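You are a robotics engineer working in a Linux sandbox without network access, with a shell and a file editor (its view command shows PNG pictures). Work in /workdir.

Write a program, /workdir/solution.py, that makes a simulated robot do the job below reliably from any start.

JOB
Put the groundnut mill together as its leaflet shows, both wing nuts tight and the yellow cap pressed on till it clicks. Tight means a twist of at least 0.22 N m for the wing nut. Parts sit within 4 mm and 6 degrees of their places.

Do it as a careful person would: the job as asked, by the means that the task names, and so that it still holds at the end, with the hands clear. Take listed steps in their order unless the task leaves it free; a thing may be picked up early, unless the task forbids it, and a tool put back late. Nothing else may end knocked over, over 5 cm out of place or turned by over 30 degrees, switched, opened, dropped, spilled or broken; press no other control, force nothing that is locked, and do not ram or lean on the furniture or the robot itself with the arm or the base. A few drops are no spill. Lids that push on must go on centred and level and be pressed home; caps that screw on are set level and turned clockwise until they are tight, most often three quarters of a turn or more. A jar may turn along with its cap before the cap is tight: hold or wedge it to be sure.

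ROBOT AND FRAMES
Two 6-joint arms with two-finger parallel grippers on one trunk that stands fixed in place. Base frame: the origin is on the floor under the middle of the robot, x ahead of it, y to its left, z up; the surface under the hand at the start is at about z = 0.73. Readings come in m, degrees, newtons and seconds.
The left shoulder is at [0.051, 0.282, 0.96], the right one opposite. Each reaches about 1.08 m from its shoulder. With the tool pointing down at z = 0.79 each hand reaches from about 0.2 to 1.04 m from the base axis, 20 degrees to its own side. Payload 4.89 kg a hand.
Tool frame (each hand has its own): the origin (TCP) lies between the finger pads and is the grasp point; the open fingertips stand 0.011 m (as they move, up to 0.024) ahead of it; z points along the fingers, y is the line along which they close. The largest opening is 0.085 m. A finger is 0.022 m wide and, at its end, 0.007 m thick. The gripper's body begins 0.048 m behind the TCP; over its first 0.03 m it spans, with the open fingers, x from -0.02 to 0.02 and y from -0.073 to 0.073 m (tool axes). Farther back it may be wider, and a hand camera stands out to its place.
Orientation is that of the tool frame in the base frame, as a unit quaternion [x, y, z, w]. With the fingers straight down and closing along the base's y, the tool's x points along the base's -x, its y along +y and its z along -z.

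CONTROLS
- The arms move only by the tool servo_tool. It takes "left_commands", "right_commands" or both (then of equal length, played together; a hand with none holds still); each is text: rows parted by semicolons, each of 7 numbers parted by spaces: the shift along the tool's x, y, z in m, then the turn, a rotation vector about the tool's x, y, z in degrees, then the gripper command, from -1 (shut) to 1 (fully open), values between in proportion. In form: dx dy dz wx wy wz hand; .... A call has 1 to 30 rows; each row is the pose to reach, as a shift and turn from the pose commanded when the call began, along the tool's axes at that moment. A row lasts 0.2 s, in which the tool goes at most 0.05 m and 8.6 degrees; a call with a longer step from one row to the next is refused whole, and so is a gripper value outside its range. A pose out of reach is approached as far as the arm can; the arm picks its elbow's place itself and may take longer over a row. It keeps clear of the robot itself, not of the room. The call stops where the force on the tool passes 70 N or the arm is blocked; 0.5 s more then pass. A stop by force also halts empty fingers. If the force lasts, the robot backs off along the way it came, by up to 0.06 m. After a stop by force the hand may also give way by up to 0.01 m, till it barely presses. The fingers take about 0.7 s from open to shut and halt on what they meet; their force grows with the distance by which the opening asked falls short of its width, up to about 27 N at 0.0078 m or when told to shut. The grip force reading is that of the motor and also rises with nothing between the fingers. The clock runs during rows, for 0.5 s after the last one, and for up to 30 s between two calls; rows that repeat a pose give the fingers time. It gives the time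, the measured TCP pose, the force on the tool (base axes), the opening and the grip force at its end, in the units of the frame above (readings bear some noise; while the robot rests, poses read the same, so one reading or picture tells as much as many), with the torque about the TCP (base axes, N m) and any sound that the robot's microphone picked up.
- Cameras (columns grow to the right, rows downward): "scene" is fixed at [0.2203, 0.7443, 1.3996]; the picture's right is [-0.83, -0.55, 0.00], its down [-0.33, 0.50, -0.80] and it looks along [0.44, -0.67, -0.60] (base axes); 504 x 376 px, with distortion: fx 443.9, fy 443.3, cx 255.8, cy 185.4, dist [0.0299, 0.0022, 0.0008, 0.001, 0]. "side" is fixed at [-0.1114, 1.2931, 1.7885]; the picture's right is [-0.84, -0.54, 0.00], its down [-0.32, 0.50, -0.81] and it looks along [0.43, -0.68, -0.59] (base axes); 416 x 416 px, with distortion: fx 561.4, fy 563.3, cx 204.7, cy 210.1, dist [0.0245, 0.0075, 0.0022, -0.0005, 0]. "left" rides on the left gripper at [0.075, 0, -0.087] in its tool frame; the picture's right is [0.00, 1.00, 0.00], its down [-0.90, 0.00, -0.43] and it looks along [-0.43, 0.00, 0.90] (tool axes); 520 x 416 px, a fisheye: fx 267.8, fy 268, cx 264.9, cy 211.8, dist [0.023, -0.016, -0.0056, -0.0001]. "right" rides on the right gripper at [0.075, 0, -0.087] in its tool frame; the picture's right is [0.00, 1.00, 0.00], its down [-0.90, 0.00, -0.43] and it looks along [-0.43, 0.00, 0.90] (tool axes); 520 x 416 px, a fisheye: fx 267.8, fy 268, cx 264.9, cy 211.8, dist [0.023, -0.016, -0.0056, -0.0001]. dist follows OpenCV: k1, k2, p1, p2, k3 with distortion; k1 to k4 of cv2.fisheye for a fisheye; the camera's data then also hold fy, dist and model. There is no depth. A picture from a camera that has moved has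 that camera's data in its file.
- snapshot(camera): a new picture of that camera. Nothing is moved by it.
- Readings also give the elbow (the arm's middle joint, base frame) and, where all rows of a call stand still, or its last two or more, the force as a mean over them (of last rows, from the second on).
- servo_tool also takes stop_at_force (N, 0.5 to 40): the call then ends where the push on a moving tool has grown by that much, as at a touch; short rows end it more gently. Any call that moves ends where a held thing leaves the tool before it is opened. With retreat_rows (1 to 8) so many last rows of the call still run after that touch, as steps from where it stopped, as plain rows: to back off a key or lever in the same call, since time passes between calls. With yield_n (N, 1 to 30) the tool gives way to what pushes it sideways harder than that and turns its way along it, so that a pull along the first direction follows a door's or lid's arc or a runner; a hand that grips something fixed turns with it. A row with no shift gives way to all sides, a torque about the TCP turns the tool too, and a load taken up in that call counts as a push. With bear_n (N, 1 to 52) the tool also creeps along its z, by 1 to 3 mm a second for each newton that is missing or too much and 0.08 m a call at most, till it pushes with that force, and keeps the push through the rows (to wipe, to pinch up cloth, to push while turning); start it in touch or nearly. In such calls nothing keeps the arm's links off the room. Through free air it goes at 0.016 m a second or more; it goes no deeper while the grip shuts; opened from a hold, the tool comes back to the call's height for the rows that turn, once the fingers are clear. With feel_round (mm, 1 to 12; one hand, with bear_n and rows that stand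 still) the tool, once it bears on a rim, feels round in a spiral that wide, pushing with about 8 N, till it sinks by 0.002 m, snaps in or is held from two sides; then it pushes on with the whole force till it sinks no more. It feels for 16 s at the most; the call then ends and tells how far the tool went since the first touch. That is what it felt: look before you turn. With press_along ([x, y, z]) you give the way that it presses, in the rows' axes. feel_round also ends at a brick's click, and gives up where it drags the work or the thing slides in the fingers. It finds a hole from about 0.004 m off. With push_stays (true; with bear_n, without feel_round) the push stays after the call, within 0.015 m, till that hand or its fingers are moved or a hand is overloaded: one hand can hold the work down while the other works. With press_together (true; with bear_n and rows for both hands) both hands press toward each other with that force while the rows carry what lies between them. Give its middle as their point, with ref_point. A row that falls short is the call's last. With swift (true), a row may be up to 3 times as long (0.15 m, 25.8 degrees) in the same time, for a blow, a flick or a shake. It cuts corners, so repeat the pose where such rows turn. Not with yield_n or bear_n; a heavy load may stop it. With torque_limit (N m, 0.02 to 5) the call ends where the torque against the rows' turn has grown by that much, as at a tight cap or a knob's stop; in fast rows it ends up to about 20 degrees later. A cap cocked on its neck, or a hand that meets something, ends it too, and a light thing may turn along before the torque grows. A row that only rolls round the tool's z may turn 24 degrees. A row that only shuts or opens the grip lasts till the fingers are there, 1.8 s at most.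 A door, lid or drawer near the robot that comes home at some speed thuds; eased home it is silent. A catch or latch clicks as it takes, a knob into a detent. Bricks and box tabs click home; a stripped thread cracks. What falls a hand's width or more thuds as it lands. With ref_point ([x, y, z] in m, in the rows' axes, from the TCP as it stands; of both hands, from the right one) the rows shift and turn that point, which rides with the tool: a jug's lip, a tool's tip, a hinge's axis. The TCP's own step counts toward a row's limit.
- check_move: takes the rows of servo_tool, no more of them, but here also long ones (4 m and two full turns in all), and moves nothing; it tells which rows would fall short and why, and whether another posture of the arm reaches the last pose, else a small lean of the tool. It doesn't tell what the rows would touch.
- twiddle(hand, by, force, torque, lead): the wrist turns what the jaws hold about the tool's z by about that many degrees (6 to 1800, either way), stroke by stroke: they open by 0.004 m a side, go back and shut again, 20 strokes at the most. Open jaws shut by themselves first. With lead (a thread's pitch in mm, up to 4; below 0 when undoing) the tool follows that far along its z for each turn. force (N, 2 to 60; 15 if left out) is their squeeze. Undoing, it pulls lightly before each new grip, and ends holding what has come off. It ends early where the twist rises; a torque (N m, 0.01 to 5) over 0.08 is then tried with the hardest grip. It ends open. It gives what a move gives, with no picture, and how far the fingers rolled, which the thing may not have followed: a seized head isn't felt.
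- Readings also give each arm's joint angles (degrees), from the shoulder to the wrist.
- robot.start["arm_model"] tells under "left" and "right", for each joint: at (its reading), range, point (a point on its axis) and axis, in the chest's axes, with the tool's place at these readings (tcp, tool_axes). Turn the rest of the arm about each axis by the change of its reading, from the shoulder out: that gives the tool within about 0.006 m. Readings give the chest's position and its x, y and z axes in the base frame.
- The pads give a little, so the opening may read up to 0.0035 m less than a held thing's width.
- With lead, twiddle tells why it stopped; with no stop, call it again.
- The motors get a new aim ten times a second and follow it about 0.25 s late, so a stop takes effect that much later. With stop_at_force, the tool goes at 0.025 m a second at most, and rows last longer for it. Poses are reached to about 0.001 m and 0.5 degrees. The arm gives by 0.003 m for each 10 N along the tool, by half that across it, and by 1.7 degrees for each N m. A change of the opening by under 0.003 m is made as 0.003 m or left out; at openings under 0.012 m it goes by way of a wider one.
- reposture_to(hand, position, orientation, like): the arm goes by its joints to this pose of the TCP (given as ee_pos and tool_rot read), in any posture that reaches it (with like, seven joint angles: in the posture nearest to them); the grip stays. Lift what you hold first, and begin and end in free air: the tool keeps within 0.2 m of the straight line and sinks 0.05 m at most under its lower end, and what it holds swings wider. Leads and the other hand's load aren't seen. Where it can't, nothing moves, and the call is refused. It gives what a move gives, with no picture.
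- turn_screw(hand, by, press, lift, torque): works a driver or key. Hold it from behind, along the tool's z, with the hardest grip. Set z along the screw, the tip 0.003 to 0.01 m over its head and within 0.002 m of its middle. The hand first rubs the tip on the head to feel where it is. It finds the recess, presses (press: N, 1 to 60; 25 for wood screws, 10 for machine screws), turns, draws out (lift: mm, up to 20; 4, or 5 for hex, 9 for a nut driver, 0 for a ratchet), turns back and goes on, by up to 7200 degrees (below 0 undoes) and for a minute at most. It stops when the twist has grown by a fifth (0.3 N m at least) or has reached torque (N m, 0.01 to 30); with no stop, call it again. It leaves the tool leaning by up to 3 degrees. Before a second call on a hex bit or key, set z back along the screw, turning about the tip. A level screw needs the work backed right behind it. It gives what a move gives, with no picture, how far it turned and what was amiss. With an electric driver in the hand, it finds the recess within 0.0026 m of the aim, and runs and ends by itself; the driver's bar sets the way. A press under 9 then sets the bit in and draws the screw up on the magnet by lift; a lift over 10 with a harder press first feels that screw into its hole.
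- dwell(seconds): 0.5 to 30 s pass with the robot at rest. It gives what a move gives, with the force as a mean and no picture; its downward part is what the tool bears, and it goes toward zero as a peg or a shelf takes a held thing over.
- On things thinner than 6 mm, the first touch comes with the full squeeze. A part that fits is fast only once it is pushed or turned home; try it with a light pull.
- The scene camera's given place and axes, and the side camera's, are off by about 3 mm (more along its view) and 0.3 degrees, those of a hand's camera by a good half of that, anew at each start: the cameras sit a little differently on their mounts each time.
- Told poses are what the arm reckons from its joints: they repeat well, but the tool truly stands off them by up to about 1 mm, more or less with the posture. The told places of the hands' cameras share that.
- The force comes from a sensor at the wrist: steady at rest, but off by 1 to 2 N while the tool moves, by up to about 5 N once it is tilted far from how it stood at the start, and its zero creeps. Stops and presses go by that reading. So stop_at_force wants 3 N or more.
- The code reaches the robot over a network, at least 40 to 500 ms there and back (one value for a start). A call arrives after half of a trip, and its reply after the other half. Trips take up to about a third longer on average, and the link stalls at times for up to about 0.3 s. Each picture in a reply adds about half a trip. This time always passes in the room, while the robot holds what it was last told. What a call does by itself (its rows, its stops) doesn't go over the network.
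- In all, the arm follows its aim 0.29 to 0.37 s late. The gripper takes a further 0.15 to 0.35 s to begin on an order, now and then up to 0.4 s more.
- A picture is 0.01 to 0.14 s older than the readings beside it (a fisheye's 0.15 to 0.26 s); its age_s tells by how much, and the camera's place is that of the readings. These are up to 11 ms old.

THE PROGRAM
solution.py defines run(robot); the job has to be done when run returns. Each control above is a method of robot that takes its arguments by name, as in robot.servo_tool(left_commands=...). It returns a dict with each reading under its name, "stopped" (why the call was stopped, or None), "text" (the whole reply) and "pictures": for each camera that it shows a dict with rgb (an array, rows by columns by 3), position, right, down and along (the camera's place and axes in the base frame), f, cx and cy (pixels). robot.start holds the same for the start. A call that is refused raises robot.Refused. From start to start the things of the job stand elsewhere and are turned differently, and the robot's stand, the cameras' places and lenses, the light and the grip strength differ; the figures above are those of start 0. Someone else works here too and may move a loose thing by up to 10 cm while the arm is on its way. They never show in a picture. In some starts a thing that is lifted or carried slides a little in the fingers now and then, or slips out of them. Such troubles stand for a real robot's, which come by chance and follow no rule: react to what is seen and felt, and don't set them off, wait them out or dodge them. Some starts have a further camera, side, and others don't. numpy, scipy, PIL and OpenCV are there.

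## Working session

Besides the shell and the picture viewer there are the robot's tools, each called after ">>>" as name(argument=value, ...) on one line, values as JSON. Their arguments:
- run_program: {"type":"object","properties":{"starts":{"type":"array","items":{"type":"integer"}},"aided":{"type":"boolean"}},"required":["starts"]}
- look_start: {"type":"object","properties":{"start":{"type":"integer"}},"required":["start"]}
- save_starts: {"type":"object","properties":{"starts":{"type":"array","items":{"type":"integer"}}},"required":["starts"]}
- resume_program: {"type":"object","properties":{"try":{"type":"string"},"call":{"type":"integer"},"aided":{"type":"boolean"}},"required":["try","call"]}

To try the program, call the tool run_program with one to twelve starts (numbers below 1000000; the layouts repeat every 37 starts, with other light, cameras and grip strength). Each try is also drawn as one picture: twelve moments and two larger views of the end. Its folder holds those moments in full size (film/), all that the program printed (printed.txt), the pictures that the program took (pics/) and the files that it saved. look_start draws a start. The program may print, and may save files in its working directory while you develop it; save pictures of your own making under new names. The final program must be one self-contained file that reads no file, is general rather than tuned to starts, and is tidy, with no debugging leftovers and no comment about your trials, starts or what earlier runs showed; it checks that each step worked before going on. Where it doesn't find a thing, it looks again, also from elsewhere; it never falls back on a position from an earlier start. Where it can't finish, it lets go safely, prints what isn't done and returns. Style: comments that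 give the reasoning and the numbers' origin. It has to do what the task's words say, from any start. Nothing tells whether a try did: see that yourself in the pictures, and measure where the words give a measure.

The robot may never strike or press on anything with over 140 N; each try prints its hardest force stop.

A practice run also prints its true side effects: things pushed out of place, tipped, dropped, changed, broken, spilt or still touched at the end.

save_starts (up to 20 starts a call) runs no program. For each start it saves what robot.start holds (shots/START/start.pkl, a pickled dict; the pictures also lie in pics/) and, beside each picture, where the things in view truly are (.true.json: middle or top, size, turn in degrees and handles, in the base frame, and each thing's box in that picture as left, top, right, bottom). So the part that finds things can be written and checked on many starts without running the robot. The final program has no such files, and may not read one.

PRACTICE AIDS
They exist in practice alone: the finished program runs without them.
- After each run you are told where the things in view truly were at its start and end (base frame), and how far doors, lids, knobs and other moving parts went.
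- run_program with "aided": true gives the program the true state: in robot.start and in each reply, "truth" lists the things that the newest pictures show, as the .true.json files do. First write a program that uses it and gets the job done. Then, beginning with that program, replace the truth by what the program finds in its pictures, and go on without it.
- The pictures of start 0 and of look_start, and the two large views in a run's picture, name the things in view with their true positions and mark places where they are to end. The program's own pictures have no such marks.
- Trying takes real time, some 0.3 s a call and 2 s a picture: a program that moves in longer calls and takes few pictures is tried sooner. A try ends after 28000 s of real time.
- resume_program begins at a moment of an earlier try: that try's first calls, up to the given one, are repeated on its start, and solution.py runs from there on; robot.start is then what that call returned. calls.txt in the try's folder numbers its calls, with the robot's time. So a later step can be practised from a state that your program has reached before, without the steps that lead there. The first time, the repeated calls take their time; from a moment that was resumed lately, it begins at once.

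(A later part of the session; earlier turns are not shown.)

>>> run_program(starts=[14,24,27,28,30,31,32,35], aided=true)

```text
start 14: the program ran to its end; ended at 1660 s after 652 calls; force stops 0; side effects: none; picture: runs/033_start14/film.png
truly, at the start (base frame, m): mill base middle [0.835, 0.013, 0.823], turned -86.0 degrees; paste pan middle [0.899, 0.213, 0.747], turned -110.0 degrees; spindle bush middle [0.555, 0.15, 0.748], turned 102.0 degrees; mill spindle middle [0.862, -0.184, 0.843], turned -100.0 degrees; grinding burr middle [0.589, 0.231, 0.737], turned -137.0 degrees; feed worm middle [0.773, 0.304, 0.75], turned -131.0 degrees; post spacer middle [0.601, 0.068, 0.774], turned 176.0 degrees; post spacer middle [0.804, 0.135, 0.762], turned 16.0 degrees; post spacer middle [0.68, 0.065, 0.774], turned 130.0 degrees; post spacer middle [0.614, -0.245, 0.762], turned 103.0 degrees; grinding plate middle [0.685, 0.025, 0.736], turned -90.0 degrees; mill hopper middle [0.696, 0.216, 0.76], turned -92.0 degrees; mill bridge middle [0.605, 0.023, 0.736], turned -93.0 degrees; mill crank middle [0.703, -0.118, 0.759], turned -4.0 degrees; wing nut middle [0.957, 0.084, 0.739], turned 113.0 degrees; wing nut middle [0.595, -0.145, 0.739], turned -180.0 degrees
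truly, at the end (base frame, m): mill base middle [0.836, 0.013, 0.823], turned -86.0 degrees; paste pan middle [0.835, 0.013, 0.761], turned -121.0 degrees; spindle bush middle [0.836, 0.014, 0.767], turned 83.0 degrees; mill spindle middle [0.836, 0.013, 0.852], turned -86.0 degrees; grinding burr middle [0.836, 0.013, 0.798], turned -147.0 degrees; feed worm middle [0.836, 0.013, 0.826], turned -146.0 degrees; post spacer middle [0.841, -0.054, 0.776], turned -177.0 degrees; post spacer middle [0.831, 0.081, 0.853], turned 20.0 degrees; post spacer middle [0.83, 0.081, 0.776], turned 152.0 degrees; post spacer middle [0.84, -0.054, 0.853], turned 122.0 degrees; grinding plate middle [0.836, 0.014, 0.814], turned -86.0 degrees; mill hopper middle [0.836, 0.013, 0.841], turned -101.0 degrees; mill bridge middle [0.836, 0.013, 0.891], turned -86.0 degrees; mill crank middle [0.833, 0.056, 0.952], turned 94.0 degrees; wing nut middle [0.83, 0.081, 0.906], turned 80.0 degrees; wing nut middle [0.841, -0.054, 0.906], turned 139.0 degrees
The mill is together.

start 24: the program ran to its end; ended at 1542 s after 592 calls; force stops 0; side effects: none; picture: runs/033_start24/film.png
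truly, at the start (base frame, m): mill base middle [0.742, 0.065, 0.823], turned -86.0 degrees; paste pan middle [0.804, 0.248, 0.747], turned -150.0 degrees; spindle bush middle [0.477, 0.378, 0.748], turned 99.0 degrees; mill spindle middle [0.744, -0.123, 0.843], turned -90.0 degrees; grinding burr middle [0.519, 0.285, 0.737], turned -60.0 degrees; feed worm middle [0.624, 0.226, 0.75], turned -139.0 degrees; post spacer middle [0.668, 0.224, 0.762], turned 172.0 degrees; post spacer middle [0.71, -0.065, 0.774], turned 82.0 degrees; post spacer middle [0.627, 0.017, 0.774], turned 98.0 degrees; post spacer middle [0.596, -0.192, 0.762], turned 39.0 degrees; grinding plate middle [0.619, 0.085, 0.736], turned -87.0 degrees; mill hopper middle [0.652, 0.337, 0.76], turned -90.0 degrees; mill bridge middle [0.535, 0.056, 0.736], turned -99.0 degrees; mill crank middle [0.524, -0.118, 0.759], turned -60.0 degrees; wing nut middle [0.859, 0.053, 0.739], turned -76.0 degrees; wing nut middle [0.906, -0.159, 0.739], turned 149.0 degrees
truly, at the end (base frame, m): mill base middle [0.742, 0.065, 0.823], turned -86.0 degrees; paste pan middle [0.742, 0.064, 0.761], turned -161.0 degrees; spindle bush middle [0.742, 0.065, 0.767], turned 74.0 degrees; mill spindle middle [0.742, 0.064, 0.852], turned -85.0 degrees; grinding burr middle [0.742, 0.064, 0.799], turned -84.0 degrees; feed worm middle [0.743, 0.064, 0.826], turned -145.0 degrees; post spacer middle [0.737, 0.133, 0.853], turned 161.0 degrees; post spacer middle [0.747, -0.003, 0.853], turned 85.0 degrees; post spacer middle [0.747, -0.003, 0.776], turned 101.0 degrees; post spacer middle [0.737, 0.132, 0.776], turned 60.0 degrees; grinding plate middle [0.742, 0.065, 0.814], turned -86.0 degrees; mill hopper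 middle [0.742, 0.064, 0.841], turned -115.0 degrees; mill bridge middle [0.743, 0.064, 0.891], turned -86.0 degrees; mill crank middle [0.746, 0.021, 0.952], turned -85.0 degrees; wing nut middle [0.747, -0.003, 0.906], turned -113.0 degrees; wing nut middle [0.737, 0.132, 0.906], turned 141.0 degrees
The mill is together.

start 27: the program ran to its end; ended at 1448 s after 636 calls; force stops 0; side effects: none; picture: runs/033_start27/film.png
truly, at the start (base frame, m): mill base middle [0.769, 0.192, 0.823], turned -87.0 degrees; paste pan middle [0.784, 0.354, 0.747], turned 89.0 degrees; spindle bush middle [0.496, 0.358, 0.748], turned 52.0 degrees; mill spindle middle [0.741, -0.016, 0.843], turned -65.0 degrees; grinding burr middle [0.555, 0.445, 0.737], turned 161.0 degrees; feed worm middle [0.672, 0.293, 0.75], turned -145.0 degrees; post spacer middle [0.829, -0.035, 0.762], turned 4.0 degrees; post spacer middle [0.904, 0.0, 0.762], turned -99.0 degrees; post spacer middle [0.791, 0.013, 0.774], turned -116.0 degrees; post spacer middle [0.862, 0.204, 0.762], turned 77.0 degrees; grinding plate middle [0.646, 0.173, 0.736], turned -96.0 degrees; mill hopper middle [0.666, 0.445, 0.76], turned -86.0 degrees; mill bridge middle [0.554, 0.084, 0.736], turned -92.0 degrees; mill crank middle [0.61, 0.014, 0.759], turned -99.0 degrees; wing nut middle [0.544, -0.103, 0.739], turned 3.0 degrees; wing nut middle [0.541, -0.04, 0.739], turned 93.0 degrees
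truly, at the end (base frame, m): mill base middle [0.769, 0.192, 0.823], turned -87.0 degrees; paste pan middle [0.77, 0.192, 0.761], turned 64.0 degrees; spindle bush middle [0.769, 0.192, 0.767], turned 39.0 degrees; mill spindle middle [0.77, 0.192, 0.852], turned -26.0 degrees; grinding burr middle [0.77, 0.192, 0.799], turned 94.0 degrees; feed worm middle [0.77, 0.192, 0.826], turned -140.0 degrees; post spacer middle [0.773, 0.124, 0.853], turned 7.0 degrees; post spacer middle [0.766, 0.26, 0.853], turned -96.0 degrees; post spacer middle [0.773, 0.124, 0.776], turned -102.0 degrees; post spacer middle [0.766, 0.26, 0.776], turned 78.0 degrees; grinding plate middle [0.77, 0.192, 0.814], turned -87.0 degrees; mill hopper middle [0.769, 0.191, 0.841], turned -111.0 degrees; mill bridge middle [0.77, 0.192, 0.891], turned -87.0 degrees; mill crank middle [0.772, 0.148, 0.952], turned -86.0 degrees; wing nut middle [0.766, 0.26, 0.906], turned 1.0 degrees; wing nut middle [0.773, 0.124, 0.906], turned 82.0 degrees
Trying again: the pan slipped out of the fingers.
The mill is together.

start 28: the program ran to its end; ended at 1561 s after 717 calls; force stops 0; side effects: none; picture: runs/033_start28/film.png
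truly, at the start (base frame, m): mill base middle [0.745, 0.154, 0.823], turned -153.0 degrees; paste pan middle [0.783, 0.335, 0.747], turned 1.0 degrees; spindle bush middle [0.566, 0.266, 0.748], turned -125.0 degrees; mill spindle middle [0.743, -0.03, 0.843], turned -79.0 degrees; grinding burr middle [0.521, 0.356, 0.737], turned -22.0 degrees; feed worm middle [0.453, 0.027, 0.75], turned -135.0 degrees; post spacer middle [0.844, -0.035, 0.762], turned -172.0 degrees; post spacer middle [0.587, 0.095, 0.774], turned 153.0 degrees; post spacer middle [0.479, -0.143, 0.762], turned -50.0 degrees; post spacer middle [0.488, -0.09, 0.762], turned -124.0 degrees; grinding plate middle [0.585, 0.125, 0.736], turned -90.0 degrees; mill hopper middle [0.659, 0.38, 0.76], turned 109.0 degrees; mill bridge middle [0.509, 0.141, 0.736], turned -91.0 degrees; mill crank middle [0.534, -0.102, 0.759], turned -85.0 degrees; wing nut middle [0.613, -0.092, 0.739], turned 146.0 degrees; wing nut middle [0.446, -0.035, 0.739], turned -79.0 degrees
truly, at the end (base frame, m): mill base middle [0.745, 0.155, 0.823], turned -153.0 degrees; paste pan middle [0.746, 0.155, 0.761], turned -18.0 degrees; spindle bush middle [0.745, 0.154, 0.767], turned -142.0 degrees; mill spindle middle [0.744, 0.155, 0.852], turned -92.0 degrees; grinding burr middle [0.744, 0.154, 0.799], turned -33.0 degrees; feed worm middle [0.745, 0.155, 0.826], turned -152.0 degrees; post spacer middle [0.805, 0.185, 0.853], turned -160.0 degrees; post spacer middle [0.685, 0.124, 0.776], turned 174.0 degrees; post spacer middle [0.685, 0.124, 0.853], turned -23.0 degrees; post spacer middle [0.805, 0.185, 0.776], turned -78.0 degrees; grinding plate middle [0.745, 0.154, 0.814], turned -153.0 degrees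; mill hopper middle [0.746, 0.155, 0.841], turned 91.0 degrees; mill bridge middle [0.745, 0.154, 0.891], turned -153.0 degrees; mill crank middle [0.706, 0.135, 0.952], turned -152.0 degrees; wing nut middle [0.684, 0.123, 0.906], turned 135.0 degrees; wing nut middle [0.805, 0.186, 0.906], turned -93.0 degrees
Trying again: the wing nut slipped out of the fingers.
Trying again: the wing nut slipped out of the fingers.
The mill is together.

start 30: the program ran to its end; ended at 1467 s after 651 calls; force stops 0; side effects: none; picture: runs/033_start30/film.png
truly, at the start (base frame, m): mill base middle [0.733, 0.231, 0.823], turned -90.0 degrees; paste pan middle [0.806, 0.472, 0.747], turned -97.0 degrees; spindle bush middle [0.836, 0.218, 0.748], turned 125.0 degrees; mill spindle middle [0.748, 0.015, 0.843], turned -93.0 degrees; grinding burr middle [0.521, 0.451, 0.737], turned -173.0 degrees; feed worm middle [0.719, 0.523, 0.75], turned 10.0 degrees; post spacer middle [0.837, 0.319, 0.762], turned -126.0 degrees; post spacer middle [0.696, 0.363, 0.762], turned 132.0 degrees; post spacer middle [0.819, -0.007, 0.762], turned 36.0 degrees; post spacer middle [0.87, 0.02, 0.762], turned 138.0 degrees; grinding plate middle [0.591, 0.212, 0.736], turned 98.0 degrees; mill hopper middle [0.631, 0.476, 0.76], turned -102.0 degrees; mill bridge middle [0.498, 0.238, 0.736], turned -101.0 degrees; mill crank middle [0.785, 0.112, 0.759], turned -3.0 degrees; wing nut middle [0.569, 0.333, 0.739], turned -5.0 degrees; wing nut middle [0.49, 0.043, 0.739], turned 29.0 degrees
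truly, at the end (base frame, m): mill base middle [0.733, 0.231, 0.823], turned -90.0 degrees; paste pan middle [0.732, 0.231, 0.761], turned -112.0 degrees; spindle bush middle [0.733, 0.231, 0.767], turned 129.0 degrees; mill spindle middle [0.733, 0.23, 0.852], turned -88.0 degrees; grinding burr middle [0.733, 0.23, 0.799], turned 150.0 degrees; feed worm middle [0.733, 0.231, 0.826], turned -31.0 degrees; post spacer middle [0.733, 0.299, 0.853], turned -126.0 degrees; post spacer middle [0.733, 0.163, 0.776], turned 98.0 degrees; post spacer middle [0.733, 0.163, 0.853], turned 51.0 degrees; post spacer middle [0.733, 0.299, 0.776], turned 148.0 degrees; grinding plate middle [0.733, 0.231, 0.814], turned 90.0 degrees; mill hopper middle [0.733, 0.231, 0.841], turned -130.0 degrees; mill bridge middle [0.733, 0.231, 0.891], turned -90.0 degrees; mill crank middle [0.734, 0.187, 0.952], turned -88.0 degrees; wing nut middle [0.733, 0.163, 0.906], turned -44.0 degrees; wing nut middle [0.733, 0.299, 0.906], turned 8.0 degrees
Trying again: the bush is not where it was.
The mill is together.

start 31: the program ran to its end; ended at 1411 s after 565 calls; force stops 0; side effects: none; picture: runs/033_start31/film.png
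truly, at the start (base frame, m): mill base middle [0.75, 0.153, 0.823], turned -88.0 degrees; paste pan middle [0.843, 0.357, 0.747], turned 24.0 degrees; spindle bush middle [0.945, 0.379, 0.748], turned -104.0 degrees; mill spindle middle [0.753, -0.02, 0.843], turned -88.0 degrees; grinding burr middle [0.518, 0.467, 0.737], turned -64.0 degrees; feed worm middle [0.532, 0.399, 0.75], turned 173.0 degrees; post spacer middle [0.903, 0.245, 0.762], turned -60.0 degrees; post spacer middle [0.656, -0.115, 0.762], turned -51.0 degrees; post spacer middle [0.6, 0.251, 0.762], turned -64.0 degrees; post spacer middle [0.851, 0.059, 0.762], turned 103.0 degrees; grinding plate middle [0.633, 0.203, 0.736], turned -88.0 degrees; mill hopper middle [0.646, 0.365, 0.76], turned -138.0 degrees; mill bridge middle [0.524, 0.18, 0.736], turned -85.0 degrees; mill crank middle [0.591, -0.046, 0.759], turned -88.0 degrees; wing nut middle [0.607, 0.08, 0.739], turned -103.0 degrees; wing nut middle [0.541, -0.008, 0.739], turned -117.0 degrees
truly, at the end (base frame, m): mill base middle [0.748, 0.154, 0.823], turned -90.0 degrees; paste pan middle [0.748, 0.153, 0.761], turned 10.0 degrees; spindle bush middle [0.748, 0.154, 0.767], turned -114.0 degrees; mill spindle middle [0.748, 0.153, 0.852], turned -89.0 degrees; grinding burr middle [0.748, 0.154, 0.799], turned -87.0 degrees; feed worm middle [0.748, 0.154, 0.826], turned 153.0 degrees; post spacer middle [0.748, 0.222, 0.853], turned -61.0 degrees; post spacer middle [0.748, 0.222, 0.776], turned -37.0 degrees; post spacer middle [0.748, 0.086, 0.776], turned -74.0 degrees; post spacer middle [0.749, 0.086, 0.853], turned 103.0 degrees; grinding plate middle [0.749, 0.153, 0.814], turned -90.0 degrees; mill hopper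 middle [0.749, 0.154, 0.841], turned -155.0 degrees; mill bridge middle [0.749, 0.154, 0.891], turned -90.0 degrees; mill crank middle [0.749, 0.11, 0.952], turned -89.0 degrees; wing nut middle [0.748, 0.222, 0.906], turned -120.0 degrees; wing nut middle [0.749, 0.086, 0.906], turned -155.0 degrees
The mill is together.

start 32: the program ran to its end; ended at 1616 s after 719 calls; force stops 0; side effects: none; picture: runs/033_start32/film.png
truly, at the start (base frame, m): mill base middle [0.713, 0.064, 0.823], turned -92.0 degrees; paste pan middle [0.789, 0.257, 0.747], turned -30.0 degrees; spindle bush middle [0.481, 0.367, 0.748], turned -62.0 degrees; mill spindle middle [0.805, -0.122, 0.843], turned -87.0 degrees; grinding burr middle [0.506, 0.233, 0.737], turned -127.0 degrees; feed worm middle [0.825, 0.129, 0.75], turned -114.0 degrees; post spacer middle [0.833, -0.218, 0.762], turned -103.0 degrees; post spacer middle [0.663, -0.201, 0.762], turned -83.0 degrees; post spacer middle [0.501, -0.131, 0.762], turned -50.0 degrees; post spacer middle [0.484, -0.192, 0.762], turned -114.0 degrees; grinding plate middle [0.556, 0.092, 0.736], turned -85.0 degrees; mill hopper middle [0.614, 0.336, 0.76], turned -95.0 degrees; mill bridge middle [0.475, 0.055, 0.736], turned 92.0 degrees; mill crank middle [0.55, -0.11, 0.759], turned -94.0 degrees; wing nut middle [0.479, -0.073, 0.739], turned 31.0 degrees; wing nut middle [0.812, 0.049, 0.739], turned 38.0 degrees
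truly, at the end (base frame, m): mill base middle [0.713, 0.064, 0.823], turned -93.0 degrees; paste pan middle [0.713, 0.063, 0.761], turned -47.0 degrees; spindle bush middle [0.712, 0.064, 0.767], turned -94.0 degrees; mill spindle middle [0.712, 0.063, 0.852], turned -83.0 degrees; grinding burr middle [0.712, 0.063, 0.799], turned -142.0 degrees; feed worm middle [0.712, 0.063, 0.826], turned -142.0 degrees; post spacer middle [0.716, 0.132, 0.853], turned -75.0 degrees; post spacer middle [0.71, -0.004, 0.776], turned -73.0 degrees; post spacer middle [0.715, 0.132, 0.776], turned -18.0 degrees; post spacer middle [0.71, -0.004, 0.853], turned -86.0 degrees; grinding plate middle [0.713, 0.064, 0.814], turned -93.0 degrees; mill hopper middle [0.713, 0.064, 0.841], turned -113.0 degrees; mill bridge middle [0.713, 0.064, 0.891], turned 87.0 degrees; mill crank middle [0.718, 0.02, 0.952], turned -83.0 degrees; wing nut middle [0.71, -0.004, 0.906], turned 14.0 degrees; wing nut middle [0.716, 0.132, 0.906], turned 27.0 degrees
Trying again: the worm is not where it was.
Trying again: there is no way to take the bridge.
The mill is together.

start 35: the program ran to its end; ended at 1640 s after 703 calls; force stops 0; side effects: none; picture: runs/033_start35/film.png
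truly, at the start (base frame, m): mill base middle [0.827, 0.158, 0.823], turned 123.0 degrees; paste pan middle [0.813, 0.354, 0.747], turned -79.0 degrees; spindle bush middle [0.826, 0.487, 0.748], turned 92.0 degrees; mill spindle middle [0.796, -0.028, 0.843], turned -89.0 degrees; grinding burr middle [0.526, 0.438, 0.737], turned 0.0 degrees; feed worm middle [0.722, 0.413, 0.75], turned -84.0 degrees; post spacer middle [0.918, 0.003, 0.762], turned 157.0 degrees; post spacer middle [0.664, 0.204, 0.762], turned 58.0 degrees; post spacer middle [0.88, -0.03, 0.762], turned -13.0 degrees; post spacer middle [0.778, -0.081, 0.774], turned 68.0 degrees; grinding plate middle [0.644, 0.161, 0.736], turned -75.0 degrees; mill hopper middle [0.635, 0.421, 0.76], turned -95.0 degrees; mill bridge middle [0.549, 0.204, 0.736], turned -94.0 degrees; mill crank middle [0.532, -0.125, 0.759], turned 83.0 degrees; wing nut middle [0.667, 0.012, 0.739], turned -69.0 degrees; wing nut middle [0.659, -0.057, 0.739], turned 177.0 degrees
truly, at the end (base frame, m): mill base middle [0.826, 0.158, 0.823], turned 123.0 degrees; paste pan middle [0.827, 0.157, 0.761], turned -91.0 degrees; spindle bush middle [0.826, 0.158, 0.767], turned 67.0 degrees; mill spindle middle [0.826, 0.158, 0.852], turned -57.0 degrees; grinding burr middle [0.826, 0.158, 0.799], turned 2.0 degrees; feed worm middle [0.826, 0.158, 0.826], turned -117.0 degrees; post spacer middle [0.789, 0.215, 0.853], turned 145.0 degrees; post spacer middle [0.863, 0.1, 0.776], turned 50.0 degrees; post spacer middle [0.864, 0.101, 0.853], turned -25.0 degrees; post spacer middle [0.79, 0.214, 0.776], turned 73.0 degrees; grinding plate middle [0.826, 0.158, 0.814], turned -57.0 degrees; mill hopper middle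 [0.826, 0.158, 0.841], turned -122.0 degrees; mill bridge middle [0.827, 0.158, 0.891], turned -57.0 degrees; mill crank middle [0.802, 0.194, 0.952], turned 123.0 degrees; wing nut middle [0.789, 0.215, 0.906], turned -105.0 degrees; wing nut middle [0.864, 0.101, 0.906], turned 155.0 degrees
Trying again: the bridge is not where it was.
Trying again: there is no way to put the bridge in.
The mill is together.
```

```bash
cd /workdir && ls && ls runs | tail -20 && wc -l src/*.py && cat build.py
```

```text
build.py
bundle.py
cam.py
col.pkl
dev.py
e1.py
exp1.py
exp2.py
exp3.py
exp4.py
exp5.py
exp6.py
exp7.py
lg.py
lib0.py
lib1.py
off.py
p_drop.py
pics
plan_view.py
rot.pkl
runs
shots
show.py
solution.py
src
src_025
src_028
start0
summ.py
t_a.py
t_arm.py
t_b.py
t_c.py
t_cal.py
t_col.py
t_det.py
t_det2.py
t_f.py
t_h.py
t_h2.py
t_k.py
t_k2.py
t_l.py
t_lay.py
t_m.py
t_mask.py
t_reach.py
t_s.py
t_st.py
t_w.py
tools_edit.py
tools_truth.py
v
028_start33
028_start7
028_start9
029_start13
029_start21
029_start22
029_start23
029_start24
029_start26
030_start21
031_start13
032_start22
033_start14
033_start24
033_start27
033_start28
033_start30
033_start31
033_start32
033_start35
   226 src/a_shapes.py
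    43 src/b_parts.py
    77 src/c_gripper.py
   231 src/d_view.py
   199 src/e_find.py
    34 src/f_stereo.py
   299 src/g_arm.py
   241 src/h_plan.py
   627 src/i_job.py
   148 src/y_debug.py
  2125 total
"""python3 build.py [final] [resume RUN CALL] [patch FILE]: joins src/ into solution.py"""
import glob,sys,pickle,base64,zlib
A=sys.argv
final='final' in A
text=''.join(open(f).read() for f in sorted(glob.glob('/workdir/src/*.py')) if not (final and 'y_debug' in f))
if final: text=''.join(l for l in text.splitlines(True) if not l.rstrip().endswith('#dbg'))
if 'resume' in A:
    k=A.index('resume'); state=pickle.load(open(f'/workdir/runs/{A[k+1]}/states.pkl','rb'))[int(A[k+2])]
    import cv2
    first=A[A.index('first')+1] if 'first' in A else A[k+1]
    f=[r for r in pickle.load(open(f'/workdir/runs/{first}/records.pkl','rb')) if r['tag']=='found'][0]
    ds=[pickle.load(open(f'/workdir/runs/{first}/v%03d.pkl'%n,'rb')) for n in [r for r in pickle.load(open(f'/workdir/runs/{first}/records.pkl','rb')) if r['tag']=='survey'][0]['views'][::2]]
    for d in ds: d['pic']['rgb']=cv2.imencode('.jpg',cv2.imdecode(d['pic']['rgb'],1),[cv2.IMWRITE_JPEG_QUALITY,90])[1]; d['truth']=None
    state['first']=ds,f['mill']+f['loose']
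    text+='\nimport base64, zlib\nRESUME = pickle.loads(zlib.decompress(base64.b64decode(%r)))\n'%base64.b64encode(zlib.compress(pickle.dumps(state)))
if 'stop' in A: text+='\nSTOP_AT = %s\n'%A[A.index('stop')+1]
if 'patch' in A: text+='\n'+open(A[A.index('patch')+1]).read()
compile(text,'solution.py','exec'); open('/workdir/solution.py','w').write(text); print(len(text.splitlines()),'lines')
```

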